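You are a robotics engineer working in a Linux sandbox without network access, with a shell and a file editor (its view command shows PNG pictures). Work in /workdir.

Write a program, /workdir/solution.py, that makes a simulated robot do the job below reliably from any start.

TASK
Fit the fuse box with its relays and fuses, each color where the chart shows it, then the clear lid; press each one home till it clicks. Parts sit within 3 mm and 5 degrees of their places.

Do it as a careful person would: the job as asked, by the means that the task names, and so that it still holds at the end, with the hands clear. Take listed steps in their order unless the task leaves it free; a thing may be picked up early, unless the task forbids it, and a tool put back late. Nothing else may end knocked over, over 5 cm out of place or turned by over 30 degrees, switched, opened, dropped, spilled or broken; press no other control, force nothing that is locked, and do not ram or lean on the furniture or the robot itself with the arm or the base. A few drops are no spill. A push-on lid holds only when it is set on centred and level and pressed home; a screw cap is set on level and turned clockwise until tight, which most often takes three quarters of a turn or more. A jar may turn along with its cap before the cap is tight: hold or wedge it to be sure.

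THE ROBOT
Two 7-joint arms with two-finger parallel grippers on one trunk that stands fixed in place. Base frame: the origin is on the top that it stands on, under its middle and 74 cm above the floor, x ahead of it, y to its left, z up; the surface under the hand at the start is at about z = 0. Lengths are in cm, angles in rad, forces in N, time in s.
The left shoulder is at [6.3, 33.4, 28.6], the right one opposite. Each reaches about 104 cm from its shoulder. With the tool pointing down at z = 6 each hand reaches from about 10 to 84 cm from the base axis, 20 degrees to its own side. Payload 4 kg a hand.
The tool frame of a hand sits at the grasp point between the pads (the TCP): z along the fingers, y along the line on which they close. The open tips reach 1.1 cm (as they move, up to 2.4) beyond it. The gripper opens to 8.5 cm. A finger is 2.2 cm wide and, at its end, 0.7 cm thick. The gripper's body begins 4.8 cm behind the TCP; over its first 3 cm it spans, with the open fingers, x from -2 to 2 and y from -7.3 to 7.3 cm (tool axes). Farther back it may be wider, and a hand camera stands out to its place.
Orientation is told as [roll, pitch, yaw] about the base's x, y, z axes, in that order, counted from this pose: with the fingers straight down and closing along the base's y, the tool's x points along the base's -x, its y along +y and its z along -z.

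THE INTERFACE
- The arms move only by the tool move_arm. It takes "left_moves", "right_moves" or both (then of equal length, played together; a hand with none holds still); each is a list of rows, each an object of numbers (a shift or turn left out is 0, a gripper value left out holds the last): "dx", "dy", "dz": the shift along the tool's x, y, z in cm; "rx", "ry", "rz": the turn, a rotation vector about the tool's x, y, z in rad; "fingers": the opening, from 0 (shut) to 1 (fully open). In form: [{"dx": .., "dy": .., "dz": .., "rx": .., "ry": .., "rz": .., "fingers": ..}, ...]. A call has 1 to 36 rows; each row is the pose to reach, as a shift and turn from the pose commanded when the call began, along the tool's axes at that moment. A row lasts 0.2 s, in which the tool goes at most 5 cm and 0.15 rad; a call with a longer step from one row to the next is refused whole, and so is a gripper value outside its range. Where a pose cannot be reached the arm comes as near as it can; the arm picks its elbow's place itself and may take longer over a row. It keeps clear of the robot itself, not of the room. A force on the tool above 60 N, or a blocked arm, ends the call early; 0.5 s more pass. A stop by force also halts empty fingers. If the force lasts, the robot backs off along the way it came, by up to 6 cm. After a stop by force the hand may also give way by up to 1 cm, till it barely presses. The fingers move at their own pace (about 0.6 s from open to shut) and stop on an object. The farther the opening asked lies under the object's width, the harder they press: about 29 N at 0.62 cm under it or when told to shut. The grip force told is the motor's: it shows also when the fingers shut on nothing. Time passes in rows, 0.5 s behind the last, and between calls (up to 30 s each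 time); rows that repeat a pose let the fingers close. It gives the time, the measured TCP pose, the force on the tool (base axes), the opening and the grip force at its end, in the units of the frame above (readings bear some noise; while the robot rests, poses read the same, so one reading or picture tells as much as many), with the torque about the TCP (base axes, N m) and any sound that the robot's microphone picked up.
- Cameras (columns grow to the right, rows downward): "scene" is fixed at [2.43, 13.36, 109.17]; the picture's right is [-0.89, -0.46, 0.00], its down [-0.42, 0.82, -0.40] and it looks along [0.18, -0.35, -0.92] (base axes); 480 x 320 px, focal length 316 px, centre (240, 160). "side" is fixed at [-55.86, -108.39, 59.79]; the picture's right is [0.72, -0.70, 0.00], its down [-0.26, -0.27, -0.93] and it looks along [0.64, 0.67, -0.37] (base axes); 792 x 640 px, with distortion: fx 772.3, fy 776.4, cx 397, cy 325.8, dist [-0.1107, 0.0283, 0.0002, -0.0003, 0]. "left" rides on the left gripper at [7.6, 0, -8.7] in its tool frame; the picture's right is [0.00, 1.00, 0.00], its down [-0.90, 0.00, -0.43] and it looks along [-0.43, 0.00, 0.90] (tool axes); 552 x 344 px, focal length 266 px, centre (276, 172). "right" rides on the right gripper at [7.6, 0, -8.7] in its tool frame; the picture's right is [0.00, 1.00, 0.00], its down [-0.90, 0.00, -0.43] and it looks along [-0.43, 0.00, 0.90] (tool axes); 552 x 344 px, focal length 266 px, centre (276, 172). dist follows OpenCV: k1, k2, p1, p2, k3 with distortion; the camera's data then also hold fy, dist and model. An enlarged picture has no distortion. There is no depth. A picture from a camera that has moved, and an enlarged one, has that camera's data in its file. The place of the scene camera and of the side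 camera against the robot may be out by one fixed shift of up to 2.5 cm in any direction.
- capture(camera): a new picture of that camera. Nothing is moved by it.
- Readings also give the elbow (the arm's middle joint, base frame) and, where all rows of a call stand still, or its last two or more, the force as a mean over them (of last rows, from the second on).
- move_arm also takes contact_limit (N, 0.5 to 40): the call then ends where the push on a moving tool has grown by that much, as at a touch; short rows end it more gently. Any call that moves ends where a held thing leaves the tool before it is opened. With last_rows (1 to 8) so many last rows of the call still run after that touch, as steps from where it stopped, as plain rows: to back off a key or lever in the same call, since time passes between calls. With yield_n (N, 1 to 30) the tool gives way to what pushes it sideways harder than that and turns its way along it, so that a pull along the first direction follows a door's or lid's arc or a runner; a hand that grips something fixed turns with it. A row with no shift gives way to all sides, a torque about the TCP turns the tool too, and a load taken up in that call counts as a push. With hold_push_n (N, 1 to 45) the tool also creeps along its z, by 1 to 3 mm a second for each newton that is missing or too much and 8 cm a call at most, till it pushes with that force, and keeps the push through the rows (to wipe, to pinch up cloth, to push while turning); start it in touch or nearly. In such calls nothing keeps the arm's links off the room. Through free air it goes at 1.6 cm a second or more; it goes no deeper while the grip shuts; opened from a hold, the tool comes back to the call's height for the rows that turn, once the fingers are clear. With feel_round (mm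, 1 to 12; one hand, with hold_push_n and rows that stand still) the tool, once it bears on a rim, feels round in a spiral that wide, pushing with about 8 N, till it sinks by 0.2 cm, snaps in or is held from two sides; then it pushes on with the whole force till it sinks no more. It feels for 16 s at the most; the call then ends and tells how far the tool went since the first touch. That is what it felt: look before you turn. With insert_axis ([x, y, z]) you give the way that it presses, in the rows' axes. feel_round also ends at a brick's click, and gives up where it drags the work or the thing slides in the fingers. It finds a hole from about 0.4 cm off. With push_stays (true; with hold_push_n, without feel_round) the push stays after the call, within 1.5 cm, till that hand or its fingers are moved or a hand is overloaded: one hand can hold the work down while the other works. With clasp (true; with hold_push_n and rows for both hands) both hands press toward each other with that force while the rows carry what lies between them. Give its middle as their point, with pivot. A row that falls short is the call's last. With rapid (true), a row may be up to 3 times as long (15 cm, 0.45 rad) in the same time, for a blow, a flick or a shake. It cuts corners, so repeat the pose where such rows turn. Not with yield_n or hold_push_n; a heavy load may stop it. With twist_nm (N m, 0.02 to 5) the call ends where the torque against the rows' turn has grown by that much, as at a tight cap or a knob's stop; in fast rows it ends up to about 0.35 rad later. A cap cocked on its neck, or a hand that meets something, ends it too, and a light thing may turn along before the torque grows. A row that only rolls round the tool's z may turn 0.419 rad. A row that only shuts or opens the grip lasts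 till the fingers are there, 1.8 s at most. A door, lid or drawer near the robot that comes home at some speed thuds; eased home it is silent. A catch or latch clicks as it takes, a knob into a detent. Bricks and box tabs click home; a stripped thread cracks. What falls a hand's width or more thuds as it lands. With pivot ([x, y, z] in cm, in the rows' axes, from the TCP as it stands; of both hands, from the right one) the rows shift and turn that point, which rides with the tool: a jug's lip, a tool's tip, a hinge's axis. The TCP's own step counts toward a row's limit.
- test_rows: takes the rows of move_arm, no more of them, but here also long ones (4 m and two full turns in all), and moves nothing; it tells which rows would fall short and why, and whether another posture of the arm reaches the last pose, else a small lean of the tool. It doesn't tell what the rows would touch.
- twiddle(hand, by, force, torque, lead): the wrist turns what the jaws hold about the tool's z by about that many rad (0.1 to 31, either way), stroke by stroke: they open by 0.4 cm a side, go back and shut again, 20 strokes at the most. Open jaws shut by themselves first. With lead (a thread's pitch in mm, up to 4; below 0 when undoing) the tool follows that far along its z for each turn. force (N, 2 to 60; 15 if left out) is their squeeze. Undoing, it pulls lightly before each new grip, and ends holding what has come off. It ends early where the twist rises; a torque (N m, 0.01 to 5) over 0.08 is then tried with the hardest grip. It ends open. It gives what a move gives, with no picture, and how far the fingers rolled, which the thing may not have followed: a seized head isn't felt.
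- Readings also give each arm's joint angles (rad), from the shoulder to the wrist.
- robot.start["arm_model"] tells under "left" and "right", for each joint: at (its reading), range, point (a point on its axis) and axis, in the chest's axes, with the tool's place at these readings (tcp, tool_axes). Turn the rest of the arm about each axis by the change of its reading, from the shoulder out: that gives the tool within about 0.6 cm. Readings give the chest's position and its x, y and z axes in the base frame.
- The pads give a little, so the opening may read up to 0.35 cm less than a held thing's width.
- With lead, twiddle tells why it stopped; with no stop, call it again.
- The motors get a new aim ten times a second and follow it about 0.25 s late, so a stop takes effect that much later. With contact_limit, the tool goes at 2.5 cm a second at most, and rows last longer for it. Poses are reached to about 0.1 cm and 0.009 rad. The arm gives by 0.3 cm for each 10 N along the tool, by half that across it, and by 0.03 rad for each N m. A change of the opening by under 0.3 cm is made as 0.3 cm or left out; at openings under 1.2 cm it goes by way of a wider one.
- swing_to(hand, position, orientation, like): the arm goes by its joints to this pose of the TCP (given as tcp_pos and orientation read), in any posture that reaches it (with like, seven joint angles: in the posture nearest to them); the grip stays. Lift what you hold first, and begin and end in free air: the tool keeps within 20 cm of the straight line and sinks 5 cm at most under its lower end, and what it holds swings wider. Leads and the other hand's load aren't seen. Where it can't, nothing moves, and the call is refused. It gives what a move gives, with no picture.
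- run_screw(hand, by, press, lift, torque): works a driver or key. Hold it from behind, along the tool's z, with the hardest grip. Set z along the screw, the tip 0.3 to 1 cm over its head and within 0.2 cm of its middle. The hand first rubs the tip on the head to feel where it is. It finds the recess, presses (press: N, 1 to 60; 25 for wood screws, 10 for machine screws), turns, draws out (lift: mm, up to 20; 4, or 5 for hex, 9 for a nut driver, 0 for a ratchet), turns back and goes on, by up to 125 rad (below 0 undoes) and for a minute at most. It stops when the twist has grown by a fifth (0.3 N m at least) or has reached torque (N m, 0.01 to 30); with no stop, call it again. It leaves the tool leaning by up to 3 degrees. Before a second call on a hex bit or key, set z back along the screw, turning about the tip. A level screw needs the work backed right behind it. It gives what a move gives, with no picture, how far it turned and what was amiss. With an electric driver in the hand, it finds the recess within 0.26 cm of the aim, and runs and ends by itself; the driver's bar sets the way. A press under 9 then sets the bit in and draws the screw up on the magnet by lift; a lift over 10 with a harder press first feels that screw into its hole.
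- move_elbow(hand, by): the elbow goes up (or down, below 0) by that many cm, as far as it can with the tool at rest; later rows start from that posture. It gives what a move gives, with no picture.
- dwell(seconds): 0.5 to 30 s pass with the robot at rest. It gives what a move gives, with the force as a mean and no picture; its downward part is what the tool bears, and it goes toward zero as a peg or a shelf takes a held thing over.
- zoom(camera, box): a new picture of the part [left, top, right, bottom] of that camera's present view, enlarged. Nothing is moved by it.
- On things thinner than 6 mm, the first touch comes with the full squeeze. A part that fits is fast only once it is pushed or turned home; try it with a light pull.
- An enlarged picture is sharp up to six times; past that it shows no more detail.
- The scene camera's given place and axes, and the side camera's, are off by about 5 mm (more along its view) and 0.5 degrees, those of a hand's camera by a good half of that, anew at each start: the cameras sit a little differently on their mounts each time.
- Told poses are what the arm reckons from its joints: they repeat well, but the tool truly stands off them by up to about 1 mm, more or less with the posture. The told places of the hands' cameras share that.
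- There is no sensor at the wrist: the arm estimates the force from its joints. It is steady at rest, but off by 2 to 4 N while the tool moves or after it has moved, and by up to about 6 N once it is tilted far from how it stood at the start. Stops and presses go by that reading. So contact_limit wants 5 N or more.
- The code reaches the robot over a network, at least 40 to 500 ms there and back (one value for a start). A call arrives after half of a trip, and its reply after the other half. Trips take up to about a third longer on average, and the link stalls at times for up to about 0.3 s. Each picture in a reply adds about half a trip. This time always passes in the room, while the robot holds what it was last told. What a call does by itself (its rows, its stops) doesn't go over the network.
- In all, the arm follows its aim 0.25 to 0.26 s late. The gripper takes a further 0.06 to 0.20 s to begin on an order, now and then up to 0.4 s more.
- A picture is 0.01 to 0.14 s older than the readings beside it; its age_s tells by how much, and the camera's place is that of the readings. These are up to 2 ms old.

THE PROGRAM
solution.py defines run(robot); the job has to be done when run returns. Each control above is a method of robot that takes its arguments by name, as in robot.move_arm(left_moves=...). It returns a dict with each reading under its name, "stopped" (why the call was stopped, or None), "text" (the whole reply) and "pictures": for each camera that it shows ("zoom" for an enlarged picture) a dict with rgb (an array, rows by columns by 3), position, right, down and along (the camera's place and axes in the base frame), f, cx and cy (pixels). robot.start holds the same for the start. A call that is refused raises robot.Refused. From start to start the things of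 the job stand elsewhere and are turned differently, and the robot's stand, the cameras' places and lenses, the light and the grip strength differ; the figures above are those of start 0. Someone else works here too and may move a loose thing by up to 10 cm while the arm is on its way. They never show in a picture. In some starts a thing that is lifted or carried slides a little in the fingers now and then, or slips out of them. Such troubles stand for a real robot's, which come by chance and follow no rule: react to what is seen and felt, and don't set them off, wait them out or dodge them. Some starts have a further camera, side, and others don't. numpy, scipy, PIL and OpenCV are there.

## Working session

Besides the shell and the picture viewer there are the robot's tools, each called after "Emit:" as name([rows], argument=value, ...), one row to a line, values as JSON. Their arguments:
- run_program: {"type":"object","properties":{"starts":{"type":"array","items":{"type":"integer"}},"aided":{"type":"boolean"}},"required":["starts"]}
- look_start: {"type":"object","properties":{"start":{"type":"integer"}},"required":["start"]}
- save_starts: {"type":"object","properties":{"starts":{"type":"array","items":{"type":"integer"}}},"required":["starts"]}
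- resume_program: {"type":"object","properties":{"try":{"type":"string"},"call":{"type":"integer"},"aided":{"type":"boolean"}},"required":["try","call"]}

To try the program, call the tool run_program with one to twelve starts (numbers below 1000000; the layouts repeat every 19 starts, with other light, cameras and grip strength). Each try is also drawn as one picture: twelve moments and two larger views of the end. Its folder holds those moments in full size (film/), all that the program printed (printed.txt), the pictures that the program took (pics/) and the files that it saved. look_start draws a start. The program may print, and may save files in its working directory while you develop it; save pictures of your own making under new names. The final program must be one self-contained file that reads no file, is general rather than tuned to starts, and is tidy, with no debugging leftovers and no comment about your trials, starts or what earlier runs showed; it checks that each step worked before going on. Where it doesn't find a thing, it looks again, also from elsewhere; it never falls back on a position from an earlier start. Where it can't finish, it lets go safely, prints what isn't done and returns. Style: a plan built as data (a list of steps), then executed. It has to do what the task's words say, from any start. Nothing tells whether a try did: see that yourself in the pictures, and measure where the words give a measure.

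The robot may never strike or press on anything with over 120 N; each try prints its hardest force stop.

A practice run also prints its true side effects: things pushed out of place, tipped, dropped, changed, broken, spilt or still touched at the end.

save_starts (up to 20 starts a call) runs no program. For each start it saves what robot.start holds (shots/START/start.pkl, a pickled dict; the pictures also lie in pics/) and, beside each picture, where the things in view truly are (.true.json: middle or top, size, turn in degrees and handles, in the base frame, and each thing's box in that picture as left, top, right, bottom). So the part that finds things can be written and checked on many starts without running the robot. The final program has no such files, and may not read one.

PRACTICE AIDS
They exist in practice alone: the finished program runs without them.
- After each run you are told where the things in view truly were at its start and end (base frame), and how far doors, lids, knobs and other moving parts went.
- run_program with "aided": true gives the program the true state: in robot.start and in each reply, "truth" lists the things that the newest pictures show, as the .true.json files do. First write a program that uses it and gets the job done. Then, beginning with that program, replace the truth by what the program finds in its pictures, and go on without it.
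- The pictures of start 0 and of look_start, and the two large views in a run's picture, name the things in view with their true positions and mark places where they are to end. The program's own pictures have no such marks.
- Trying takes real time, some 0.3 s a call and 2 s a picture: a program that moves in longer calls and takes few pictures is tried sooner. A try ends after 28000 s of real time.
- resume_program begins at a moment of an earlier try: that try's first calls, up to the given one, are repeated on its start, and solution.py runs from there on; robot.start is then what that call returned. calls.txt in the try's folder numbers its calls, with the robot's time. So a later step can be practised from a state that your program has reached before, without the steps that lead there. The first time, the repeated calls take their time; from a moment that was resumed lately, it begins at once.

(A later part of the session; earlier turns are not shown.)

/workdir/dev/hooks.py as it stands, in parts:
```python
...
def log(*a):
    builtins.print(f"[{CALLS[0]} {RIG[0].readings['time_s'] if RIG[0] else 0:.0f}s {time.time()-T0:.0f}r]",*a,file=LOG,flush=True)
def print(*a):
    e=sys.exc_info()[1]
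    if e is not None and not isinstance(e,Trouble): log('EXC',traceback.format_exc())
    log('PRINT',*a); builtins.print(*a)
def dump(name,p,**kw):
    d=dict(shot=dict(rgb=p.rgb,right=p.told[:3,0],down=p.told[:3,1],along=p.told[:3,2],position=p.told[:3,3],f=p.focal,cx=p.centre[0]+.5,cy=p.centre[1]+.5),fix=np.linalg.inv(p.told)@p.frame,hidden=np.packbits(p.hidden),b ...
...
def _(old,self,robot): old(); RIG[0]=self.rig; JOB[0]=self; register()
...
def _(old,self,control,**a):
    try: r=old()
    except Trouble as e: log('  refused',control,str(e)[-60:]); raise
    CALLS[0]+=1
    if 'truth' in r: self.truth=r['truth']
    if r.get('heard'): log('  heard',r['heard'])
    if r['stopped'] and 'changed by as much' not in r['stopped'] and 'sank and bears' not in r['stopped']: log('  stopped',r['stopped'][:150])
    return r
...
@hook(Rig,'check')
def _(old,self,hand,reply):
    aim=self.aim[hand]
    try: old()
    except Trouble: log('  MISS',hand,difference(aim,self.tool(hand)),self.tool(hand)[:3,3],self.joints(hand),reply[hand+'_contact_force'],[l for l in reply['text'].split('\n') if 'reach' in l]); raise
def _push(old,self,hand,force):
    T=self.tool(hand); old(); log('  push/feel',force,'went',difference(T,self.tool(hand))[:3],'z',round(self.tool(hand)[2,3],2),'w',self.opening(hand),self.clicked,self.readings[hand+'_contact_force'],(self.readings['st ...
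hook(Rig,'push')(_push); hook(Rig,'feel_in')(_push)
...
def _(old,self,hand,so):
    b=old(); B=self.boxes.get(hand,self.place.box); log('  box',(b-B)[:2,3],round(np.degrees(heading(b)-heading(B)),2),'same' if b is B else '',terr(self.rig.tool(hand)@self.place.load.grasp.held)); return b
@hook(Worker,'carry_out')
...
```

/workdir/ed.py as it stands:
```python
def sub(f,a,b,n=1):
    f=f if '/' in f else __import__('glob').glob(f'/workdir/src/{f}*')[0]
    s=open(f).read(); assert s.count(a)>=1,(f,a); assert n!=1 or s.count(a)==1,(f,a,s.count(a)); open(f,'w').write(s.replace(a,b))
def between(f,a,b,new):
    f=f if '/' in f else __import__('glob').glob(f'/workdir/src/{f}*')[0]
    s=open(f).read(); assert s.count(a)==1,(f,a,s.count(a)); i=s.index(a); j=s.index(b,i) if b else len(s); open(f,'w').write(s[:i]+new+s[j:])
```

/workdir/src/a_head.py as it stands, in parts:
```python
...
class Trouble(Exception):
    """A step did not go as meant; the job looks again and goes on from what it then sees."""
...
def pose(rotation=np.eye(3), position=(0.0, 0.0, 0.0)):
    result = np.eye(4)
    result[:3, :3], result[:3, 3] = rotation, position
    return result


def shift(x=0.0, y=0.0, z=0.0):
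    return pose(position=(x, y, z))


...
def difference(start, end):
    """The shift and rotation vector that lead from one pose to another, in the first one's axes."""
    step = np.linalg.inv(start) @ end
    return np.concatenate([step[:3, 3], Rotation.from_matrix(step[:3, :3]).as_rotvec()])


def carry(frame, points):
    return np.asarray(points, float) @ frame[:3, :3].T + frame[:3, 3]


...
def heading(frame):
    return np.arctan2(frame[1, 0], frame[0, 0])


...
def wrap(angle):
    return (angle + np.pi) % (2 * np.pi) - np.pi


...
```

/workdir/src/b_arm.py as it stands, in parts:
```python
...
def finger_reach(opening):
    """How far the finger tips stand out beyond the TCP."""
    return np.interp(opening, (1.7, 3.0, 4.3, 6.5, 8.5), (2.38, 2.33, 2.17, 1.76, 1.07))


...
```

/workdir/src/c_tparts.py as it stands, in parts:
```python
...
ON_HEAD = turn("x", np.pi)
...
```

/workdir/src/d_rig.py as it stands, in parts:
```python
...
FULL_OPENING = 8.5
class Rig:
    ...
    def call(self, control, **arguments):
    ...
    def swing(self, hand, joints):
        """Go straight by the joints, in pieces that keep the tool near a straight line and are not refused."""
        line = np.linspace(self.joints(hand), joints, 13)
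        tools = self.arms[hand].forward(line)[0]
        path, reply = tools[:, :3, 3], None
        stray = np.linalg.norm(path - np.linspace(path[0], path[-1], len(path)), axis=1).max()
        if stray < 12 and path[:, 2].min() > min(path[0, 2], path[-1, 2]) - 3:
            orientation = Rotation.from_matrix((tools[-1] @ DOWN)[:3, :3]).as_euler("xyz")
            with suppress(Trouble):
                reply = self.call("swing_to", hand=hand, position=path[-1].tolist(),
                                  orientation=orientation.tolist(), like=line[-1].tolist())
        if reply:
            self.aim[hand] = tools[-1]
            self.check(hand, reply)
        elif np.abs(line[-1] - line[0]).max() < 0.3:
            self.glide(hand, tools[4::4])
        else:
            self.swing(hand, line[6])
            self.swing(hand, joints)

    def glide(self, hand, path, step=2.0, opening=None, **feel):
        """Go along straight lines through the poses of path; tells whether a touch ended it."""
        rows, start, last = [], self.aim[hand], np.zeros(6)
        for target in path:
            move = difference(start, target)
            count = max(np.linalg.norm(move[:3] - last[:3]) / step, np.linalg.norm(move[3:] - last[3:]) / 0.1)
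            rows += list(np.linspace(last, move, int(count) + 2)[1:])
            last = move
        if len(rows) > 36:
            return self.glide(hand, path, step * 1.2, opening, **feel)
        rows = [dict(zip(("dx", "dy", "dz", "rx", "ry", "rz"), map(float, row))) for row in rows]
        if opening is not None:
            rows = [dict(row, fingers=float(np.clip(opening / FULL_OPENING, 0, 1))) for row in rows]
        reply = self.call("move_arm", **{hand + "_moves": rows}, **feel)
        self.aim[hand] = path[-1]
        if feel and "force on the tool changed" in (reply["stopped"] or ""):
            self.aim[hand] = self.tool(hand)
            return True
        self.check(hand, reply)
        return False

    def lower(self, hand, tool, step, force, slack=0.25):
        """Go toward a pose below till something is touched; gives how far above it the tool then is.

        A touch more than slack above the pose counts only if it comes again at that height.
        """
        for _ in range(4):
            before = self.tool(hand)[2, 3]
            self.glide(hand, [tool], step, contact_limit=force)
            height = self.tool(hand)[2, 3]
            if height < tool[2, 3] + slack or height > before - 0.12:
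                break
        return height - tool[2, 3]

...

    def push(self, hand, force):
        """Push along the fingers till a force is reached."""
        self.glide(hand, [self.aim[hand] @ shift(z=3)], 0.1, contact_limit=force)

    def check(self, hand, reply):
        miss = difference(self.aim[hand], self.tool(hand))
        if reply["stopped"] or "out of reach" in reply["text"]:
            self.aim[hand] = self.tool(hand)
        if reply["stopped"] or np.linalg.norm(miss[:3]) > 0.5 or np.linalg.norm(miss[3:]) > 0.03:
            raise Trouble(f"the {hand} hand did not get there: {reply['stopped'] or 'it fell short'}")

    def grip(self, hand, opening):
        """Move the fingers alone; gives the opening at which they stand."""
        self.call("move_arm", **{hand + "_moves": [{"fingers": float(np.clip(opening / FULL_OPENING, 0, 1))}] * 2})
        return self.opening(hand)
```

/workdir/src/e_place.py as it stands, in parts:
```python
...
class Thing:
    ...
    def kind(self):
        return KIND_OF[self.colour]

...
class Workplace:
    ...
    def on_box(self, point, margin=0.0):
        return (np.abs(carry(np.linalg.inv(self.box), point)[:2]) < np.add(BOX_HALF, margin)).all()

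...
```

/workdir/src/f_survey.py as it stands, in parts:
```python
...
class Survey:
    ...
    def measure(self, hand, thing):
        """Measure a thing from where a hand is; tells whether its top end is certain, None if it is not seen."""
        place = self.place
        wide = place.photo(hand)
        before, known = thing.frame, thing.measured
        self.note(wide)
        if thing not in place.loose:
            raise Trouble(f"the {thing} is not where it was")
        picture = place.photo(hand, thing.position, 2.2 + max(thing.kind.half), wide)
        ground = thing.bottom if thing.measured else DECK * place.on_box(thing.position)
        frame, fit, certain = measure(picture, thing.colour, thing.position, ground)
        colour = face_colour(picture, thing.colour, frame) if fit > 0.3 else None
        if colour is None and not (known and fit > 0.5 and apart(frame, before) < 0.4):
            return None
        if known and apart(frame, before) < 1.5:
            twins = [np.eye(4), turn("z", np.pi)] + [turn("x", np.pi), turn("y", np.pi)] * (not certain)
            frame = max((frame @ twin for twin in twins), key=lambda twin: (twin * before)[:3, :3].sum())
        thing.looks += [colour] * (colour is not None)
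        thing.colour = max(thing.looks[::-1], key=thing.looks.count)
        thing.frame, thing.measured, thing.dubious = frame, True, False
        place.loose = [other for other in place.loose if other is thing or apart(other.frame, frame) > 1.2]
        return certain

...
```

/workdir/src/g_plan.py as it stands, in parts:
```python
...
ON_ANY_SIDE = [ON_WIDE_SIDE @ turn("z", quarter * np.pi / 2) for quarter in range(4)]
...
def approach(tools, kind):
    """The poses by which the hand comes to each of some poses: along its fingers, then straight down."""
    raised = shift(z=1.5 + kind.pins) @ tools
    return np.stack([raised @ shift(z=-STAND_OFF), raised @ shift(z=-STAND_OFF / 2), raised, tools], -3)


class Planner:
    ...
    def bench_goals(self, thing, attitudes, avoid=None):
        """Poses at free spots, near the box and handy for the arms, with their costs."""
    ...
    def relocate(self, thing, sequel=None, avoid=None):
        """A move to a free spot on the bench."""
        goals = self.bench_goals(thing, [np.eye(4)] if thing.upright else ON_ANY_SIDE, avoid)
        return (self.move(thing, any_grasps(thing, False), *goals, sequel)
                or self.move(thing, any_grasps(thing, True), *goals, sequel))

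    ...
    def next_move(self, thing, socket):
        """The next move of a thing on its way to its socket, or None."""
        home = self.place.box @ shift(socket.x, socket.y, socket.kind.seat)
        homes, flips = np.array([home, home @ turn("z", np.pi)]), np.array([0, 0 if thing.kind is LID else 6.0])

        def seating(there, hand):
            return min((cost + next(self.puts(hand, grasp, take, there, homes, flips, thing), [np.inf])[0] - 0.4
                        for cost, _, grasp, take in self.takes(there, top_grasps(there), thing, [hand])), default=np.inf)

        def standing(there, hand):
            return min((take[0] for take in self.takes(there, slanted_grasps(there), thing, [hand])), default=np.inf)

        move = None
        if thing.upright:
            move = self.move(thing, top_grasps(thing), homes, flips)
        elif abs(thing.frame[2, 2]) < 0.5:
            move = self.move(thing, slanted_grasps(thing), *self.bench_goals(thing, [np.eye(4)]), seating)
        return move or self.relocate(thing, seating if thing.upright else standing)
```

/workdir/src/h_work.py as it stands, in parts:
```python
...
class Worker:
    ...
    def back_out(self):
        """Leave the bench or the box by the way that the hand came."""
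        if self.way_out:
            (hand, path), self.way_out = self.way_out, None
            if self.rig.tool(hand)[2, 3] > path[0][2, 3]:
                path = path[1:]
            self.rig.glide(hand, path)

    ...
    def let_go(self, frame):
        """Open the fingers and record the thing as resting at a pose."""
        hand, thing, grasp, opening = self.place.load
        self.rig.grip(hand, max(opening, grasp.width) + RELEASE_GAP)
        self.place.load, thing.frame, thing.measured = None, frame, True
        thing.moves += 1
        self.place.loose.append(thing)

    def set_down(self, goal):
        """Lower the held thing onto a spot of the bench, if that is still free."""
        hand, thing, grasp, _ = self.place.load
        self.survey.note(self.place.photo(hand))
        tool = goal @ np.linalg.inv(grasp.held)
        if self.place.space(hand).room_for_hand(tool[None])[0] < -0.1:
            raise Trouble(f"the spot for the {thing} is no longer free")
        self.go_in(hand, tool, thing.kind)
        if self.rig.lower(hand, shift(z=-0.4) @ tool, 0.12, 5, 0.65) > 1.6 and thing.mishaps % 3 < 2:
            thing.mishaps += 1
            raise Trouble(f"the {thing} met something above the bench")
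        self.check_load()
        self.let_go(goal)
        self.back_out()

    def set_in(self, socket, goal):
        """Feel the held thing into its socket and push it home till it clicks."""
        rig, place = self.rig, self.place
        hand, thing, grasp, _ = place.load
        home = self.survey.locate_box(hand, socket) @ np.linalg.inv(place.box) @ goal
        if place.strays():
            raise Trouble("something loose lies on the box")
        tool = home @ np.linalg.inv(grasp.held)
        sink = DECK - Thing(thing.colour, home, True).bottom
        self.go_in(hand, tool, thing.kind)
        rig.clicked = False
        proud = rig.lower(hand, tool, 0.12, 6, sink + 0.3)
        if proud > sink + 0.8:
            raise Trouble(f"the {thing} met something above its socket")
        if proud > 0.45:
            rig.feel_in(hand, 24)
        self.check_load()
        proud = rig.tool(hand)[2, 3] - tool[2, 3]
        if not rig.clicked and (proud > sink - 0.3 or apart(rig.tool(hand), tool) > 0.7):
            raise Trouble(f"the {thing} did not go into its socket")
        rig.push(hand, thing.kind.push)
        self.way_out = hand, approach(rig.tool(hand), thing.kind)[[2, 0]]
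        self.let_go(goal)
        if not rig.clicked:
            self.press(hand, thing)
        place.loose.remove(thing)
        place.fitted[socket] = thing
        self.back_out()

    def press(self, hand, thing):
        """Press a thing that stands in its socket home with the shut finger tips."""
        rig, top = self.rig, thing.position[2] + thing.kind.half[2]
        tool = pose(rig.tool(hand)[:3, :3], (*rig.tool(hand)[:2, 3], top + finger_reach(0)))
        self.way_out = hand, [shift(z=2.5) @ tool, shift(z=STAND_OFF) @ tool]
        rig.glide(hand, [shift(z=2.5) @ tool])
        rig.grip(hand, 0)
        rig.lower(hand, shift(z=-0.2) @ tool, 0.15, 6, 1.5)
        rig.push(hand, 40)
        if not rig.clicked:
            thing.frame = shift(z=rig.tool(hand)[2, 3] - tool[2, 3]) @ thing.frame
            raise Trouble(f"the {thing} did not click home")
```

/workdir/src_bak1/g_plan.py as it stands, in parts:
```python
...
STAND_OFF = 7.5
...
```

```bash
cd /workdir && for s in 19 22; do echo == $s; sed -n '/STEP fit socket 1/,/no free spot/p' runs/019_start$s/log.txt | grep -v "measure.*zz=-\?1.000" | cut -c1-250; done
```

```text
== 19
[68 122s 111r] STEP fit socket 1
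[71 125s 116r] MOVE gray relay [41.59  2.25  1.2 ] right -> [45.   6.   1.2] side cost 2.2 slant 0.00 w 3.0
[77 142s 129r]   lower 8 h=0.02 calls=1
[78 143s 130r]   grip 3.0
[84 158s 145r]   lower 5 h=1.18 calls=2
[86 161s 148r] MOVE gray relay [45.   6.   1.2] right -> [45.   -6.    2.33] up cost 3.2 slant 0.87 w 3.0
[92 175s 159r]   lower 8 h=-0.02 calls=1
[93 177s 161r]   grip 3.0
[99 197s 181r]   lower 5 h=0.33 calls=1
[101 200s 184r] MOVE gray relay [45.   -6.    2.33] right -> [33.6  -0.74  5.3 ] up cost 1.2 slant 0.00 w 3.0
[107 211s 193r]   lower 8 h=0.03 calls=1
[108 212s 194r]   grip 3.0
[109 214s 196r]   stopped stopped in row 6 (right hand): the held thing left the tool; the commanded pose is now the measured one
[109 214s 196r]   MISS right [-0.02 -0.05  0.49 -0.   -0.   -0.  ] [45.05 -5.95 13.69] [ 0.58  0.57 -0.04  1.66  0.03  0.91  1.47] [0.4, 1.3, 1.2] []
[109 214s 196r] PRINT fit socket 1: the right hand did not get there: stopped in row 6 (right hand): the held thing left the tool; the commanded pose is now the measured one
[130 226s 214r]   note new [('gray', 45.1, -6.5, 1.4)] gone [] moved []
[133 229s 219r] MOVE gray relay [45.12 -6.01  2.33] left -> [33.6  -0.74  5.3 ] up cost 1.1 slant 0.00 w 3.0
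[139 242s 231r]   lower 8 h=-0.01 calls=1
[140 243s 232r]   grip 3.04
[144 252s 243r]   box [0.02 0.  ] -0.04  | true gray relay d=[-0.04  0.02  0.01] zz=1.000 xx=1.000 tilt=0
[146 261s 252r]   lower 6 h=0.89 calls=1
[147 278s 271r]   push/feel 9 went [0.02 0.21 0.57] z 7.42 w 3.0 False [0.6, -6.7, 10.8]  NORESET
[149 281s 274r]   MISS left [ 0.13  0.57  0.6  -0.02  0.01 -0.02] [33.37 -0.14 10.85] [ 0.83  0.54 -0.06  1.85  0.04  0.76  2.2 ] [0.3, 1.0, -0.6] []
[149 281s 274r] PRINT fit socket 1: the left hand did not get there: it fell short
[150 282s 275r]   MISS left [ 0.1   0.39  0.61 -0.02  0.01 -0.02] [33.4  -0.32 15.84] [ 0.82  0.46 -0.08  1.78  0.04  0.91  2.2 ] [-0.1, -0.5, -0.9] []
[150 282s 275r] PRINT fit socket 1: the left hand did not get there: it fell short
[150 282s 275r] MOVE gray relay [33.6  -0.74  5.3 ] left -> [33.6  -0.74  5.3 ] up cost 0.6 slant 0.00 w 2.4
[154 288s 282r]   measure gray fit=0.45 certain=True | true gray relay d=[ 0.01  0.21 -0.42] zz=0.996 xx=-1.000 tilt=5
[156 295s 288r]   lower 8 h=0.01 calls=1
[157 296s 289r]   grip 2.39
[161 299s 294r]   box [-0.01  0.  ] 0.0  | true gray relay d=[ 0.03  0.21 -0.4 ] zz=0.996 xx=1.000 tilt=5
[163 308s 302r]   lower 6 h=0.73 calls=1
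[164 313s 308r]   push/feel 9 went [-0.37  0.07  0.55] z 7.32 w 2.39 False [0.9, -0.5, 1.5]  it sank and bears again, or is RESET
[167 316s 312r]   grip 0.0
[168 320s 315r]   lower 6 h=0.79 calls=1
[169 326s 321r]   heard snap
[169 326s 321r]   push/feel 40 went [ 0.04 -0.03  0.55] z 8.99 w 0.0 True [-1.1, -0.2, 2.2] : the force on the tool changed NORESET
[170 328s 323r] STEP fit socket 5
[173 331s 328r] MOVE green fuse [ 45.08 -17.78   0.7 ] left -> [45.   3.   0.7] side cost 2.1 slant 0.00 w 1.7
[179 343s 337r]   lower 8 h=-0.06 calls=1
[180 345s 338r]   grip 1.68
[185 358s 353r]   lower 5 h=0.43 calls=1
[187 360s 355r] MOVE green fuse [45.   3.   0.7] left -> [42.   -3.    1.45] up cost 3.3 slant 0.78 w 1.7
[193 380s 368r]   lower 8 h=0.02 calls=1
[194 381s 370r]   grip 1.68
[200 399s 385r]   lower 5 h=0.43 calls=1
[202 402s 387r] MOVE green fuse [42.   -3.    1.45] left -> [28.9  -0.75  4.25] up cost 0.7 slant 0.00 w 1.7
[208 413s 394r]   lower 8 h=-0.04 calls=1
[209 414s 395r]   grip 1.68
[213 419s 400r]   box [-0.01  0.01] -0.11  | true green fuse d=[-0.03 -0.06 -0.02] zz=1.000 xx=1.000 tilt=0
[215 426s 404r]   lower 6 h=1.05 calls=1
[216 443s 418r]   push/feel 9 went [-0.1  -0.1   0.63] z 7.21 w 1.68 False [0.5, -1.6, 7.1]  NORESET
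[219 447s 420r]   grip 0.0
[220 450s 422r]   lower 6 h=0.64 calls=1
[221 456s 426r]   heard snap
[221 456s 426r]   push/feel 40 went [0.01 0.   0.47] z 8.05 w 0.0 True [0.0, -0.3, 3.1] : the force on the tool changed NORESET
[222 457s 426r] STEP fit the lid
[225 461s 430r] MOVE lid [35.79 21.96  4.95] left -> [28.9  -7.95  8.25] up cost 0.9 slant 0.00 w 1.36
[231 473s 436r]   lower 8 h=-0.03 calls=1
[232 474s 437r]   grip 1.41
[236 480s 443r]   box [0. 0.] 0.0 same | true clear lid d=[-0.01  0.04  0.02] zz=1.000 xx=-1.000 tilt=0
[238 492s 451r]   lower 6 h=0.23 calls=1
[241 495s 454r]   grip 0.0
[242 500s 456r]   heard snap
[242 500s 456r]   lower 6 h=0.34 calls=1
[243 505s 459r]   push/feel 40 went [-0.02 -0.01  0.  ] z 11.62 w 0.0 True [0.0, 1.4, 0.2] : the force on the tool changed NORESET
[244 506s 460r] STEP clear the hands
== 22
[63 116s 104r] STEP fit socket 1
[68 130s 111r]   COLOUR gray -> white
[71 134s 115r] MOVE gray relay [67.47 -1.17  1.2 ] right -> [33.  -3.   1.2] side cost 2.1 slant 0.00 w 3.0
[77 147s 125r]   lower 8 h=0.03 calls=1
[78 149s 125r]   grip 3.01
[83 164s 140r]   lower 5 h=0.39 calls=1
[85 168s 144r] MOVE gray relay [33.  -3.   1.2] right -> [48.   24.    2.33] up cost 2.9 slant 0.78 w 3.0
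[91 180s 153r]   lower 8 h=-0.00 calls=1
[92 181s 155r]   grip 3.01
[99 203s 178r]   lower 5 h=0.10 calls=1
[101 207s 181r] MOVE gray relay [48.   24.    2.33] left -> [59.26  1.44  5.3 ] up cost 2.1 slant 0.00 w 3.0
[111 229s 198r]   lower 8 h=0.04 calls=1
[112 230s 200r]   grip 3.04
[116 237s 209r]   box [ 0.02 -0.02] 0.04  | true gray relay d=[ 0.01 -0.15  1.25] zz=0.991 xx=1.000 tilt=8
[119 245s 217r]   lower 6 h=2.39 calls=2
[119 245s 217r] PRINT fit socket 1: the gray relay met something above its socket
[125 258s 232r]   lower 5 h=2.13 calls=2
[125 258s 232r] PRINT fit socket 1: the gray relay met something above the bench
[131 272s 247r]   lower 5 h=2.14 calls=2
[136 278s 253r] MOVE gray relay [51.01 21.47  2.33] left -> [59.26  1.44  5.3 ] up cost 1.5 slant 0.00 w 3.0
[142 290s 262r]   lower 8 h=0.00 calls=1
[143 291s 263r]   grip 3.04
[145 297s 269r]   heard thud
[145 297s 269r]   stopped stopped (left hand): the held thing left the tool; the commanded pose is now the measured one
[145 297s 269r]   MISS left [16.51 -5.54  2.31 -0.   -0.    2.52] [53.73 17.95 14.85] [ 0.32  0.6   0.02  1.55 -0.02  0.98  0.67] [1.1, 2.5, 0.2] []
[146 300s 271r] PRINT fit socket 1: the left hand did not get there: stopped (left hand): the held thing left the tool; the commanded pose is now the measured one
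[149 304s 276r]   note new [('gray', 53.2, 17.6, 1.4)] gone [] moved []
[168 313s 292r] MOVE gray relay [53.37 17.87  2.33] left -> [59.26  1.44  5.3 ] up cost 1.5 slant 0.00 w 2.4
[174 325s 302r]   lower 8 h=-0.04 calls=1
[175 326s 303r]   grip 2.39
[179 337s 315r]   box [0.01 0.03] 0.03  | true gray relay d=[ 0.07 -0.06  0.  ] zz=1.000 xx=-1.000 tilt=0
[181 347s 324r]   lower 6 h=0.77 calls=1
[182 356s 334r]   push/feel 9 went [0.11 0.01 0.33] z 7.52 w 2.39 False [1.1, 1.5, 0.9]  it sank and bears again, or is RESET
[185 360s 337r]   grip 0.0
[186 364s 340r]   lower 6 h=0.66 calls=1
[187 371s 349r]   heard snap
[187 371s 349r]   push/feel 40 went [-0.02  0.02  0.39] z 9.02 w 0.0 True [-0.5, 1.8, 2.2] : the force on the tool changed NORESET
[188 372s 350r] STEP fit socket 5
[191 377s 356r] MOVE green fuse [28.96 22.51  0.7 ] right -> [24.   21.    1.45] up cost 4.8 slant 0.78 w 1.7
[200 409s 379r]   lower 8 h=-0.05 calls=1
[201 411s 380r]   grip 1.67
[208 430s 397r]   lower 5 h=0.65 calls=1
[210 433s 399r] MOVE green fuse [24.   21.    1.45] right -> [59.26  6.14  4.25] up cost 0.6 slant 0.00 w 1.7
[216 444s 405r]   lower 8 h=-0.02 calls=1
[217 446s 406r]   grip 1.71
[221 450s 411r]   box [-0.    0.04] -359.97  | true green fuse d=[ 0.05 -0.13  0.06] zz=1.000 xx=1.000 tilt=1
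[223 458s 416r]   lower 6 h=0.68 calls=1
[224 466s 424r]   push/feel 9 went [0.16 0.22 0.2 ] z 7.29 w 1.71 False [0.2, -0.1, -0.1] : it sank and bears again, or i RESET
[227 470s 426r]   grip 0.0
[228 474s 428r]   lower 6 h=0.73 calls=1
[229 481s 433r]   heard snap
[229 481s 433r]   MISS right [-0.15 -0.28 -2.46  0.01 -0.   -0.  ] [59.37  6.15  8.09] [ 0.65  1.    0.04  0.98 -0.04  1.1  -2.17] [-10.7, -7.9, 35.8] []
[229 481s 433r] PRINT fit socket 5: the right hand did not get there: it fell short
[230 483s 435r] MOVE green fuse [59.26  6.14  4.25] right -> [59.26  6.14  4.25] up cost 0.6 slant 0.00 w 1.4
[236 497s 442r]   lower 8 h=-0.02 calls=1
[237 498s 443r]   grip 1.4
[238 500s 445r]   heard pop
[241 501s 447r]   box [-0.01  0.03] -359.95  | true green fuse d=[0.07 0.01 0.06] zz=1.000 xx=1.000 tilt=1
[243 508s 454r]   lower 6 h=0.82 calls=1
[244 526s 469r]   push/feel 9 went [-0.01 -0.02  0.41] z 7.22 w 1.4 False [2.1, 1.9, 2.5]  NORESET
[246 528s 470r]   MISS right [-0.19  0.26  0.39 -0.01 -0.01  0.  ] [59.02  5.98 10.19] [ 0.63  1.02  0.    0.85 -0.    1.27 -0.62] [0.7, 0.8, -1.3] []
[246 528s 470r] PRINT fit socket 5: the right hand did not get there: it fell short
[247 530s 471r]   MISS right [-0.13  0.22  0.43 -0.01 -0.01  0.  ] [59.08  6.02 15.15] [ 0.63  0.98  0.    0.77 -0.    1.39 -0.62] [0.5, -0.5, -0.1] []
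[247 530s 471r] PRINT fit socket 5: the right hand did not get there: it fell short
[247 530s 471r] MOVE green fuse [59.26  6.14  4.25] right -> [59.26  6.14  4.25] up cost 0.4 slant 0.00 w 1.7
[251 537s 476r]   measure green fit=0.49 certain=True | true green fuse d=[-0.04 -0.3  -0.45] zz=0.999 xx=1.000 tilt=3
[253 543s 479r]   lower 8 h=-0.02 calls=1
[254 544s 480r]   grip 1.67
[258 547s 485r]   box [-0.03 -0.  ] 0.02  | true green fuse d=[ 0.01 -0.25 -0.48] zz=1.000 xx=1.000 tilt=1
[260 555s 490r]   lower 6 h=0.62 calls=1
[261 561s 495r]   push/feel 9 went [-0.18 -0.15  0.52] z 6.91 w 1.67 False [0.3, -0.9, 0.7] : it sank and bears again, or i RESET
[264 565s 498r]   grip 0.0
[265 569s 500r]   lower 6 h=0.79 calls=1
[266 576s 504r]   MISS right [ 0.15  0.27 -2.9  -0.01  0.    0.  ] [59.5   6.05  8.57] [ 0.62  1.03 -0.02  0.89  0.02  1.21  0.94] [-10.1, -8.4, 38.0] []
[266 576s 504r] PRINT fit socket 5: the right hand did not get there: it fell short
[267 578s 506r] MOVE green fuse [59.26  6.14  4.25] right -> [59.26  6.14  4.25] up cost 0.6 slant 0.00 w 1.4
[273 591s 515r]   lower 8 h=-0.02 calls=1
[274 592s 516r]   grip 1.4
[278 595s 520r]   box [0. 0.] -359.96  | true green fuse d=[ 0.34  0.06 -0.51] zz=1.000 xx=1.000 tilt=0
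[280 603s 527r]   lower 6 h=0.60 calls=1
[281 606s 530r]   push/feel 9 went [-0.13  0.13  0.54] z 6.87 w 1.4 False [2.0, -0.2, 1.9] : it sank and bears again, or i RESET
[284 610s 533r]   grip 0.0
[285 614s 537r]   lower 6 h=0.81 calls=1
[286 621s 544r]   MISS right [-0.13  0.23 -2.8  -0.01  0.   -0.  ] [59.65  6.5   8.49] [ 0.6   1.05 -0.08  0.85  0.07  1.23  2.48] [-10.2, -8.6, 36.5] []
[286 621s 544r] PRINT fit socket 5: the right hand did not get there: it fell short
[287 623s 546r]   heard snap
[287 623s 546r] MOVE green fuse [59.26  6.14  4.25] left -> [59.26  6.14  4.25] up cost 1.6 slant 0.00 w 1.4
[297 645s 562r]   lower 8 h=-0.02 calls=1
[298 646s 563r]   grip 1.4
[299 648s 565r]   heard pop
[302 649s 568r]   box [0.01 0.02] 0.01  | true green fuse d=[-0.07 -0.05  0.09] zz=1.000 xx=1.000 tilt=1
[304 656s 574r]   lower 6 h=0.84 calls=1
[305 674s 592r]   push/feel 9 went [0.04 0.01 0.39] z 7.26 w 1.4 False [-7.5, 7.6, 10.5]  NORESET
[307 676s 594r]   MISS left [ 0.19  0.15  0.55 -0.    0.01  0.  ] [59.41  6.04 10.03] [ 0.47  0.87  0.01  1.19 -0.    1.09 -0.46] [-1.4, 2.6, -2.5] []
[307 676s 594r] PRINT fit socket 5: the left hand did not get there: it fell short
[308 678s 595r]   MISS left [ 0.2   0.14  0.51 -0.    0.01 -0.  ] [59.42  6.05 15.07] [ 0.47  0.82  0.01  1.12 -0.    1.2  -0.46] [2.1, 1.9, -3.0] []
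[308 678s 595r] PRINT fit socket 5: the left hand did not get there: it fell short
[308 678s 595r] MOVE green fuse [59.26  6.14  4.25] left -> [59.26  6.14  4.25] up cost 1.6 slant 0.00 w 1.4
[314 696s 606r]   lower 8 h=-0.06 calls=1
[315 697s 607r]   grip 1.4
[319 700s 612r]   box [0.01 0.01] -0.02  | true green fuse d=[ 0.2   0.   -0.39] zz=1.000 xx=1.000 tilt=1
[321 708s 618r]   lower 6 h=0.67 calls=1
[322 725s 635r]   push/feel 9 went [-0.17  0.03  0.67] z 6.77 w 1.4 False [-7.3, 1.3, 9.9]  NORESET
[324 728s 637r]   MISS left [-0.24  0.3   0.47 -0.   -0.01  0.  ] [59.63  6.53 10.11] [ 0.43  0.87 -0.06  1.19  0.05  1.08  2.63] [-0.6, 0.1, -0.5] []
[324 728s 637r] PRINT fit socket 5: the left hand did not get there: it fell short
[324 728s 637r] STEP fit the lid
[325 730s 638r]   MISS left [-0.24  0.18  0.5  -0.   -0.01  0.  ] [59.63  6.41 15.08] [ 0.43  0.81 -0.07  1.13  0.05  1.2   2.63] [1.3, 3.0, -2.5] []
[325 730s 638r] PRINT fit the lid: the left hand did not get there: it fell short
[325 730s 638r] MOVE green fuse [59.26  6.14  4.25] left -> [60.   21.    1.45] up cost 2.1 slant 0.50 w 1.7
[329 735s 643r]   measure green fit=0.54 certain=True | true green fuse d=[ 0.07 -0.13 -0.45] zz=0.999 xx=-1.000 tilt=2
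[331 741s 648r]   lower 8 h=0.09 calls=1
[332 743s 649r]   grip 1.71
[337 754s 658r]   lower 5 h=0.03 calls=1
[342 761s 664r] PRINT fit the lid: the bench has no free spot
```

```bash
cd /workdir && python3 - <<'E'
from ed import *
between('d_','    def glide(self','    def lower(','''    def play(self, hand, path, step=2.0, opening=None, **feel):
        """Send the rows that lead along straight lines through the poses of path."""
        rows, start, last = [], self.aim[hand], np.zeros(6)
        for target in path:
            move = difference(start, target)
            count = max(np.linalg.norm(move[:3] - last[:3]) / step, np.linalg.norm(move[3:] - last[3:]) / 0.1)
            rows += list(np.linspace(last, move, int(count) + 2)[1:])
            last = move
        if len(rows) > 36:
            return self.play(hand, path, step * 1.2, opening, **feel)
        rows = [dict(zip(("dx", "dy", "dz", "rx", "ry", "rz"), map(float, row))) for row in rows]
        if opening is not None:
            rows = [dict(row, fingers=float(np.clip(opening / FULL_OPENING, 0, 1))) for row in rows]
        reply = self.call("move_arm", **{hand + "_moves": rows}, **feel)
        self.aim[hand] = self.tool(hand) if reply["stopped"] or "out of reach" in reply["text"] else path[-1]
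        return reply

    def glide(self, hand, path, step=2.0, opening=None, **feel):
        """Go through the poses of path, or with a contact limit up to a touch."""
        reply = self.play(hand, path, step, opening, **feel)
        if not (feel and "force on the tool changed" in (reply["stopped"] or "")):
            self.check(hand, path[-1], reply)

''')
sub('d_','''            self.aim[hand] = tools[-1]
            self.check(hand, reply)
''','''            self.aim[hand] = self.tool(hand) if reply["stopped"] else tools[-1]
            self.check(hand, tools[-1], reply)
''')
between('d_','    def push(self','    def grip(','''    def push(self, hand, force):
        """Push along the fingers with up to a force, and ease off again."""
        start = self.tool(hand)
        if not self.play(hand, [self.aim[hand] @ shift(z=1 + force / 25)], 0.1, contact_limit=force)["stopped"]:
            self.play(hand, [start @ shift(z=difference(start, self.tool(hand))[2])])

    def check(self, hand, target, reply):
        """Make sure that a move has arrived; what is left of an earlier push only sets the aim right."""
        miss = difference(target, self.tool(hand))
        off = max(np.linalg.norm(miss[:3]) / 0.4, np.linalg.norm(miss[3:]) / 0.025)
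        free = np.linalg.norm(reply[hand + "_contact_force"]) < 8
        if free and off > 1:
            self.aim[hand] = self.tool(hand)
        if reply["stopped"] or off > (3.5 if free and "out of reach" not in reply["text"] else 1.2):
            raise Trouble(f"the {hand} hand did not get there: {reply['stopped'] or 'it fell short'}")

''')
sub('h_','''        if self.rig.lower(hand, shift(z=-0.4) @ tool, 0.12, 5, 0.65) > 1.6 and thing.mishaps % 3 < 2:
            thing.mishaps += 1
            raise Trouble(f"the {thing} met something above the bench")
''','''        self.rig.lower(hand, shift(z=-0.4) @ tool, 0.12, 5, 0.65)
''')
between('h_','        rig.push(hand, thing.kind.push)',None,'''        rig.push(hand, thing.kind.push)
        self.way_out = hand, approach(rig.tool(hand), thing.kind)[[2, 0]]
        self.let_go(goal)
        if not rig.clicked:
            self.press(hand, thing, home)
        place.loose.remove(thing)
        place.fitted[socket] = thing
        self.back_out()

    def press(self, hand, thing, home):
        """Press a thing that stands in its socket home with the shut finger tips, easing off between pushes."""
        rig = self.rig
        tool = pose(rig.tool(hand)[:3, :3], carry(home, (0, 0, thing.kind.half[2] + finger_reach(0))))
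        above = shift(z=2.2) @ tool
        self.way_out = hand, [above, shift(z=STAND_OFF) @ tool]
        rig.glide(hand, [above])
        rig.grip(hand, 0)
        for force in (20, 26, 32, 38):
            rig.lower(hand, shift(z=-0.2) @ tool, 0.15, 6, 1.5)
            rig.push(hand, force)
            proud = rig.tool(hand)[2, 3] - tool[2, 3]
            rig.glide(hand, [above])
            if rig.clicked:
                return
        thing.frame = shift(z=proud) @ thing.frame
        raise Trouble(f"the {thing} did not click home")
''')
sub('g_','''        goals = self.bench_goals(thing, [np.eye(4)] if thing.upright else ON_ANY_SIDE, avoid)
''','''        as_it_is = [ON_HEAD] * (thing.frame[2, 2] < -0.9 and sequel is None)
        goals = self.bench_goals(thing, [np.eye(4)] if thing.upright else ON_ANY_SIDE + as_it_is, avoid)
''')
sub('g_','''        return move or self.relocate(thing, seating if thing.upright else standing)''','''        return (move or self.relocate(thing, seating if thing.upright else standing)
                or (self.relocate(thing) if self.place.on_box(thing.position) else None))''')
sub('dev/hooks.py','''def _(old,self,hand,reply):
    aim=self.aim[hand]
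''','''def _(old,self,hand,aim,reply):
''')
sub('dev/hooks.py',",'RESET' if 'now the measured' in self.readings['text'] else 'NORESET')",")")
sub('dev/hooks.py',"np.degrees(heading(b)-heading(B))","np.degrees(wrap(heading(b)-heading(B)))")
sub('dev/hooks.py',"    log('PRINT',*a); builtins.print(*a)","    log('PRINT',*a)\n    if str(a[0]).startswith(('Not fit','All parts')): builtins.print(*a)")
E
sed -i 's/as_it_is = \[ON_HEAD\] \* (thing.frame\[2, 2\] < -0.9 and sequel is None)/as_it_is = [ON_HEAD] if thing.frame[2, 2] < -0.9 and sequel is None else []/' src/g_plan.py; sed -i 's/thing.looks += \[colour\] \* (colour is not None)/thing.looks += [colour] if colour else []/' src/f_survey.py
./mk dev/hooks.py
```

```text
(no output)
```

Emit:
run_program(starts=[19,22,25,28,32,35], aided=true)

```text
start 19: the program ran to its end; ended at 1897 s after 850 calls; force stops 0; side effects: none; picture: runs/020_start19/film.png
truly, at the start (base frame, cm): green fuse middle [32.4, -30.2, 0.7], turned 127.0 degrees; pink fuse middle [36.0, -22.3, 0.7], turned 175.0 degrees; red fuse middle [19.4, -8.3, 0.7], turned 96.0 degrees; blue fuse middle [16.8, -57.3, 0.7], turned -128.0 degrees; yellow fuse middle [14.9, -0.5, 0.7], turned 38.0 degrees; blue fuse middle [44.5, -45.3, 0.7], turned 147.0 degrees; pink fuse middle [19.2, -27.4, 0.7], turned -5.0 degrees; yellow fuse middle [34.5, -42.2, 0.7], turned -2.0 degrees; red fuse middle [39.7, -11.1, 0.7], turned -45.0 degrees; green fuse middle [45.0, -17.7, 0.7], turned -94.0 degrees; gray relay middle [15.7, 4.9, 1.2], turned -90.0 degrees; orange relay middle [11.6, -14.3, 1.2], turned -142.0 degrees; white relay middle [18.9, 13.4, 1.2], turned 20.0 degrees; gray relay middle [41.9, 2.4, 1.2], turned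 -59.0 degrees; clear lid middle [35.7, 22.1, 2.9], turned -107.0 degrees; fuse chart middle [60.1, -13.0, 13.3], turned -94.0 degrees
truly, at the end (base frame, cm): green fuse middle [24.4, -15.2, 4.2], turned -90.0 degrees; pink fuse middle [28.8, -4.4, 4.2], turned -90.0 degrees; red fuse middle [28.8, -8.0, 4.2], turned -90.0 degrees; blue fuse middle [24.4, -0.8, 4.2], turned -91.0 degrees; yellow fuse middle [28.8, -15.2, 4.2], turned -90.0 degrees; blue fuse middle [28.8, -11.6, 4.2], turned -90.0 degrees; pink fuse middle [24.4, -4.4, 4.2], turned -90.0 degrees; yellow fuse middle [24.4, -8.0, 4.3], turned -90.0 degrees; red fuse middle [24.4, -11.6, 4.2], turned -90.0 degrees; green fuse middle [28.8, -0.8, 4.2], turned -90.0 degrees; gray relay middle [33.5, -15.2, 4.8], turned -90.0 degrees; orange relay middle [33.5, -5.6, 4.9], turned -90.0 degrees; white relay middle [33.5, -10.4, 4.8], turned -90.0 degrees; gray relay middle [33.5, -0.8, 4.8], turned -90.0 degrees; clear lid middle [29.0, -8.0, 6.2], turned -90.0 degrees
All parts and the lid have clicked home.

start 22: the program ran to its end; ended at 2156 s after 957 calls; force stops 0; side effects: none; picture: runs/020_start22/film.png
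truly, at the start (base frame, cm): green fuse middle [29.0, 22.5, 0.7], turned -57.0 degrees; pink fuse middle [33.6, 8.5, 0.7], turned 22.0 degrees; red fuse middle [10.2, 5.5, 0.7], turned 149.0 degrees; blue fuse middle [12.0, 22.5, 0.7], turned -121.0 degrees; yellow fuse middle [43.4, -4.4, 0.7], turned 114.0 degrees; blue fuse middle [67.9, 12.7, 0.7], turned 153.0 degrees; pink fuse middle [11.6, -2.7, 0.7], turned -152.0 degrees; yellow fuse middle [29.2, 10.6, 0.7], turned 37.0 degrees; red fuse middle [38.4, 24.2, 0.7], turned -114.0 degrees; green fuse middle [17.8, -2.1, 0.7], turned 113.0 degrees; gray relay middle [66.9, -0.9, 1.2], turned 62.0 degrees; orange relay middle [74.7, 15.6, 1.2], turned -85.0 degrees; white relay middle [72.8, 28.6, 1.2], turned -161.0 degrees; gray relay middle [53.8, -3.7, 1.2], turned 79.0 degrees; clear lid middle [82.4, -14.2, 2.9], turned -101.0 degrees; fuse chart middle [46.8, -21.1, 13.3], turned 180.0 degrees
truly, at the end (base frame, cm): green fuse middle [59.2, 6.2, 4.2], turned 0.0 degrees; pink fuse middle [55.6, 6.2, 4.2], turned -180.0 degrees; red fuse middle [48.4, 10.6, 4.2], turned -180.0 degrees; blue fuse middle [59.2, 10.6, 4.2], turned -180.0 degrees; yellow fuse middle [44.8, 6.2, 4.3], turned -180.0 degrees; blue fuse middle [48.4, 6.2, 4.2], turned 180.0 degrees; pink fuse middle [55.6, 10.6, 4.2], turned -179.0 degrees; yellow fuse middle [52.0, 10.6, 4.2], turned 180.0 degrees; red fuse middle [52.0, 6.2, 4.2], turned 180.0 degrees; green fuse middle [44.8, 10.6, 4.2], turned 180.0 degrees; gray relay middle [59.2, 1.5, 4.8], turned -180.0 degrees; orange relay middle [54.4, 1.5, 4.8], turned 180.0 degrees; white relay middle [49.6, 1.5, 4.8], turned 180.0 degrees; gray relay middle [44.9, 1.5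, 4.9], turned 0.0 degrees; clear lid middle [52.0, 6.0, 6.2], turned 0.0 degrees
All parts and the lid have clicked home.

start 25: the program ran to its end; ended at 2078 s after 941 calls; force stops 0; side effects: none; picture: runs/020_start25/film.png
truly, at the start (base frame, cm): green fuse middle [15.7, -11.3, 0.7], turned 131.0 degrees; pink fuse middle [26.0, -14.7, 0.7], turned -15.0 degrees; red fuse middle [4.3, -9.5, 0.7], turned -83.0 degrees; blue fuse middle [22.1, -26.9, 0.7], turned -170.0 degrees; yellow fuse middle [25.0, -19.5, 0.7], turned 65.0 degrees; blue fuse middle [7.2, 12.0, 0.7], turned -69.0 degrees; pink fuse middle [31.3, -33.9, 0.7], turned -166.0 degrees; yellow fuse middle [-1.5, -11.1, 0.7], turned -118.0 degrees; red fuse middle [36.2, 0.1, 0.7], turned -179.0 degrees; green fuse middle [33.1, -17.6, 0.7], turned -148.0 degrees; gray relay middle [32.1, 16.6, 1.2], turned 60.0 degrees; orange relay middle [13.9, 11.5, 1.2], turned 98.0 degrees; white relay middle [6.5, 20.0, 1.2], turned -15.0 degrees; gray relay middle [13.6, 2.7, 1.2], turned -16.0 degrees; clear lid middle [43.0, 33.6, 2.9], turned 144.0 degrees; fuse chart middle [54.5, -9.0, 13.3], turned -76.0 degrees
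truly, at the end (base frame, cm): green fuse middle [23.8, 9.2, 4.2], turned -90.0 degrees; pink fuse middle [23.8, 5.6, 4.2], turned -90.0 degrees; red fuse middle [19.4, -1.6, 4.2], turned -89.0 degrees; blue fuse middle [19.4, 9.2, 4.2], turned -89.0 degrees; yellow fuse middle [23.8, -5.2, 4.2], turned -89.0 degrees; blue fuse middle [23.8, -1.6, 4.2], turned -90.0 degrees; pink fuse middle [19.4, 5.6, 4.2], turned -90.0 degrees; yellow fuse middle [19.4, 2.0, 4.2], turned -90.0 degrees; red fuse middle [23.8, 2.0, 4.2], turned 90.0 degrees; green fuse middle [19.4, -5.2, 4.2], turned -90.0 degrees; gray relay middle [28.5, 9.2, 4.8], turned -90.0 degrees; orange relay middle [28.5, 4.4, 4.8], turned -90.0 degrees; white relay middle [28.5, -0.4, 4.8], turned -90.0 degrees; gray relay middle [28.5, -5.2, 4.8], turned 90.0 degrees; clear lid middle [24.0, 2.0, 6.2], turned -90.0 degrees
All parts and the lid have clicked home.

start 28: the program ran to its end; ended at 1757 s after 806 calls; force stops 0; side effects: none; picture: runs/020_start28/film.png
truly, at the start (base frame, cm): green fuse middle [23.6, -8.6, 0.7], turned -118.0 degrees; pink fuse middle [35.2, -11.5, 0.7], turned 177.0 degrees; red fuse middle [29.1, 23.4, 0.7], turned 135.0 degrees; blue fuse middle [26.2, 6.8, 0.7], turned -61.0 degrees; yellow fuse middle [34.7, 6.8, 0.7], turned 74.0 degrees; blue fuse middle [7.9, 6.5, 0.7], turned 76.0 degrees; pink fuse middle [33.6, 1.0, 0.7], turned 0.0 degrees; yellow fuse middle [25.8, -3.9, 0.7], turned 96.0 degrees; red fuse middle [37.7, 16.6, 0.7], turned 81.0 degrees; green fuse middle [40.8, -5.9, 0.7], turned 116.0 degrees; gray relay middle [72.8, 18.3, 1.2], turned 110.0 degrees; orange relay middle [40.8, 24.2, 1.2], turned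 -26.0 degrees; white relay middle [81.9, 34.4, 1.2], turned 67.0 degrees; gray relay middle [58.2, -4.3, 1.2], turned 20.0 degrees; clear lid middle [87.6, -2.6, 2.9], turned 79.0 degrees; fuse chart middle [53.0, -27.7, 13.3], turned -173.0 degrees
truly, at the end (base frame, cm): green fuse middle [44.8, 10.6, 4.2], turned -180.0 degrees; pink fuse middle [55.6, 10.6, 4.2], turned 180.0 degrees; red fuse middle [48.4, 10.6, 4.2], turned -180.0 degrees; blue fuse middle [48.4, 6.2, 4.2], turned 180.0 degrees; yellow fuse middle [44.8, 6.2, 4.2], turned -180.0 degrees; blue fuse middle [59.2, 10.6, 4.2], turned 180.0 degrees; pink fuse middle [55.6, 6.2, 4.2], turned -180.0 degrees; yellow fuse middle [52.0, 10.6, 4.2], turned -180.0 degrees; red fuse middle [52.0, 6.2, 4.2], turned -180.0 degrees; green fuse middle [59.2, 6.2, 4.2], turned -180.0 degrees; gray relay middle [44.8, 1.5, 4.8], turned -180.0 degrees; orange relay middle [54.4, 1.5, 4.8], turned 180.0 degrees; white relay middle [49.6, 1.5, 4.8], turned -180.0 degrees; gray relay middle [59.2, 1.5, 4.8], turned 180.0 degrees; clear lid middle [52.0, 6.0, 6.2], turned 0.0 degrees
All parts and the lid have clicked home.

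start 32: the program ran to its end; ended at 1877 s after 744 calls; force stops 0; side effects: none; picture: runs/020_start32/film.png
truly, at the start (base frame, cm): green fuse middle [46.0, -13.0, 0.7], turned -14.0 degrees; pink fuse middle [40.1, -18.9, 0.7], turned -60.0 degrees; red fuse middle [22.0, -27.9, 0.7], turned 145.0 degrees; blue fuse middle [29.0, -35.1, 0.7], turned -99.0 degrees; yellow fuse middle [29.5, -29.7, 0.7], turned -126.0 degrees; blue fuse middle [33.6, -42.0, 0.7], turned -149.0 degrees; pink fuse middle [4.3, -21.7, 0.7], turned -114.0 degrees; yellow fuse middle [38.7, -52.6, 0.7], turned 176.0 degrees; red fuse middle [10.9, -45.6, 0.7], turned 26.0 degrees; green fuse middle [41.6, -23.2, 0.7], turned 67.0 degrees; gray relay middle [9.4, 21.3, 1.2], turned -62.0 degrees; orange relay middle [39.2, 5.5, 1.2], turned -170.0 degrees; white relay middle [23.1, 35.8, 1.2], turned 140.0 degrees; gray relay middle [18.3, 6.3, 1.2], turned -3.0 degrees; clear lid middle [41.6, 20.4, 2.9], turned -4.0 degrees; fuse chart middle [60.5, -12.3, 13.3], turned -91.0 degrees
truly, at the end (base frame, cm): green fuse middle [28.9, -0.8, 4.3], turned -89.0 degrees; pink fuse middle [28.8, -4.4, 4.2], turned -89.0 degrees; red fuse middle [28.8, -8.0, 4.2], turned -90.0 degrees; blue fuse middle [28.8, -11.6, 4.2], turned -90.0 degrees; yellow fuse middle [28.8, -15.2, 4.2], turned -90.0 degrees; blue fuse middle [24.4, -0.8, 4.3], turned -90.0 degrees; pink fuse middle [24.4, -4.4, 4.2], turned -90.0 degrees; yellow fuse middle [24.4, -8.0, 4.3], turned -90.0 degrees; red fuse middle [24.4, -11.6, 4.2], turned -90.0 degrees; green fuse middle [24.4, -15.2, 4.2], turned -90.0 degrees; gray relay middle [33.5, -15.2, 4.8], turned -90.0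 degrees; orange relay middle [33.5, -5.6, 4.8], turned -90.0 degrees; white relay middle [33.5, -10.3, 4.9], turned -90.0 degrees; gray relay middle [33.5, -0.8, 4.8], turned -90.0 degrees; clear lid middle [29.0, -8.0, 6.2], turned -90.0 degrees
All parts and the lid have clicked home.

start 35: the program ran to its end; ended at 1843 s after 800 calls; force stops 0; side effects: none; picture: runs/020_start35/film.png
truly, at the start (base frame, cm): green fuse middle [12.3, -8.4, 0.7], turned 60.0 degrees; pink fuse middle [0.8, -26.5, 0.7], turned 30.0 degrees; red fuse middle [25.7, -52.8, 0.7], turned 123.0 degrees; blue fuse middle [15.6, -31.0, 0.7], turned -5.0 degrees; yellow fuse middle [13.0, -36.6, 0.7], turned -34.0 degrees; blue fuse middle [23.9, -34.9, 0.7], turned -145.0 degrees; pink fuse middle [32.7, -25.1, 0.7], turned 82.0 degrees; yellow fuse middle [36.5, -11.5, 0.7], turned 37.0 degrees; red fuse middle [26.7, -47.4, 0.7], turned -178.0 degrees; green fuse middle [13.5, -21.7, 0.7], turned 12.0 degrees; gray relay middle [18.5, 17.1, 1.2], turned -164.0 degrees; orange relay middle [20.1, 39.5, 1.2], turned -1.0 degrees; white relay middle [3.9, 15.7, 1.2], turned 3.0 degrees; gray relay middle [12.0, -15.7, 1.2], turned -86.0 degrees; clear lid middle [40.4, 24.2, 2.9], turned 149.0 degrees; fuse chart middle [58.5, -12.3, 13.3], turned -104.0 degrees
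truly, at the end (base frame, cm): green fuse middle [23.8, -0.8, 4.2], turned -90.0 degrees; pink fuse middle [19.4, -4.4, 4.2], turned -90.0 degrees; red fuse middle [19.4, -11.6, 4.2], turned -90.0 degrees; blue fuse middle [23.8, -11.6, 4.2], turned -90.0 degrees; yellow fuse middle [19.4, -8.0, 4.2], turned -91.0 degrees; blue fuse middle [19.4, -0.8, 4.2], turned -90.0 degrees; pink fuse middle [23.8, -4.4, 4.2], turned -90.0 degrees; yellow fuse middle [23.8, -15.2, 4.3], turned -90.0 degrees; red fuse middle [23.8, -8.0, 4.2], turned -90.0 degrees; green fuse middle [19.4, -15.2, 4.2], turned -90.0 degrees; gray relay middle [28.5, -15.2, 4.9], turned -90.0 degrees; orange relay middle [28.5, -5.5, 4.9], turned -90.0 degrees; white relay middle [28.5, -10.4, 4.8], turned -90.0 degrees; gray relay middle [28.5, -0.8, 4.8], turned -90.0 degrees; clear lid middle [24.0, -8.0, 6.2], turned 90.0 degrees
All parts and the lid have clicked home.
```

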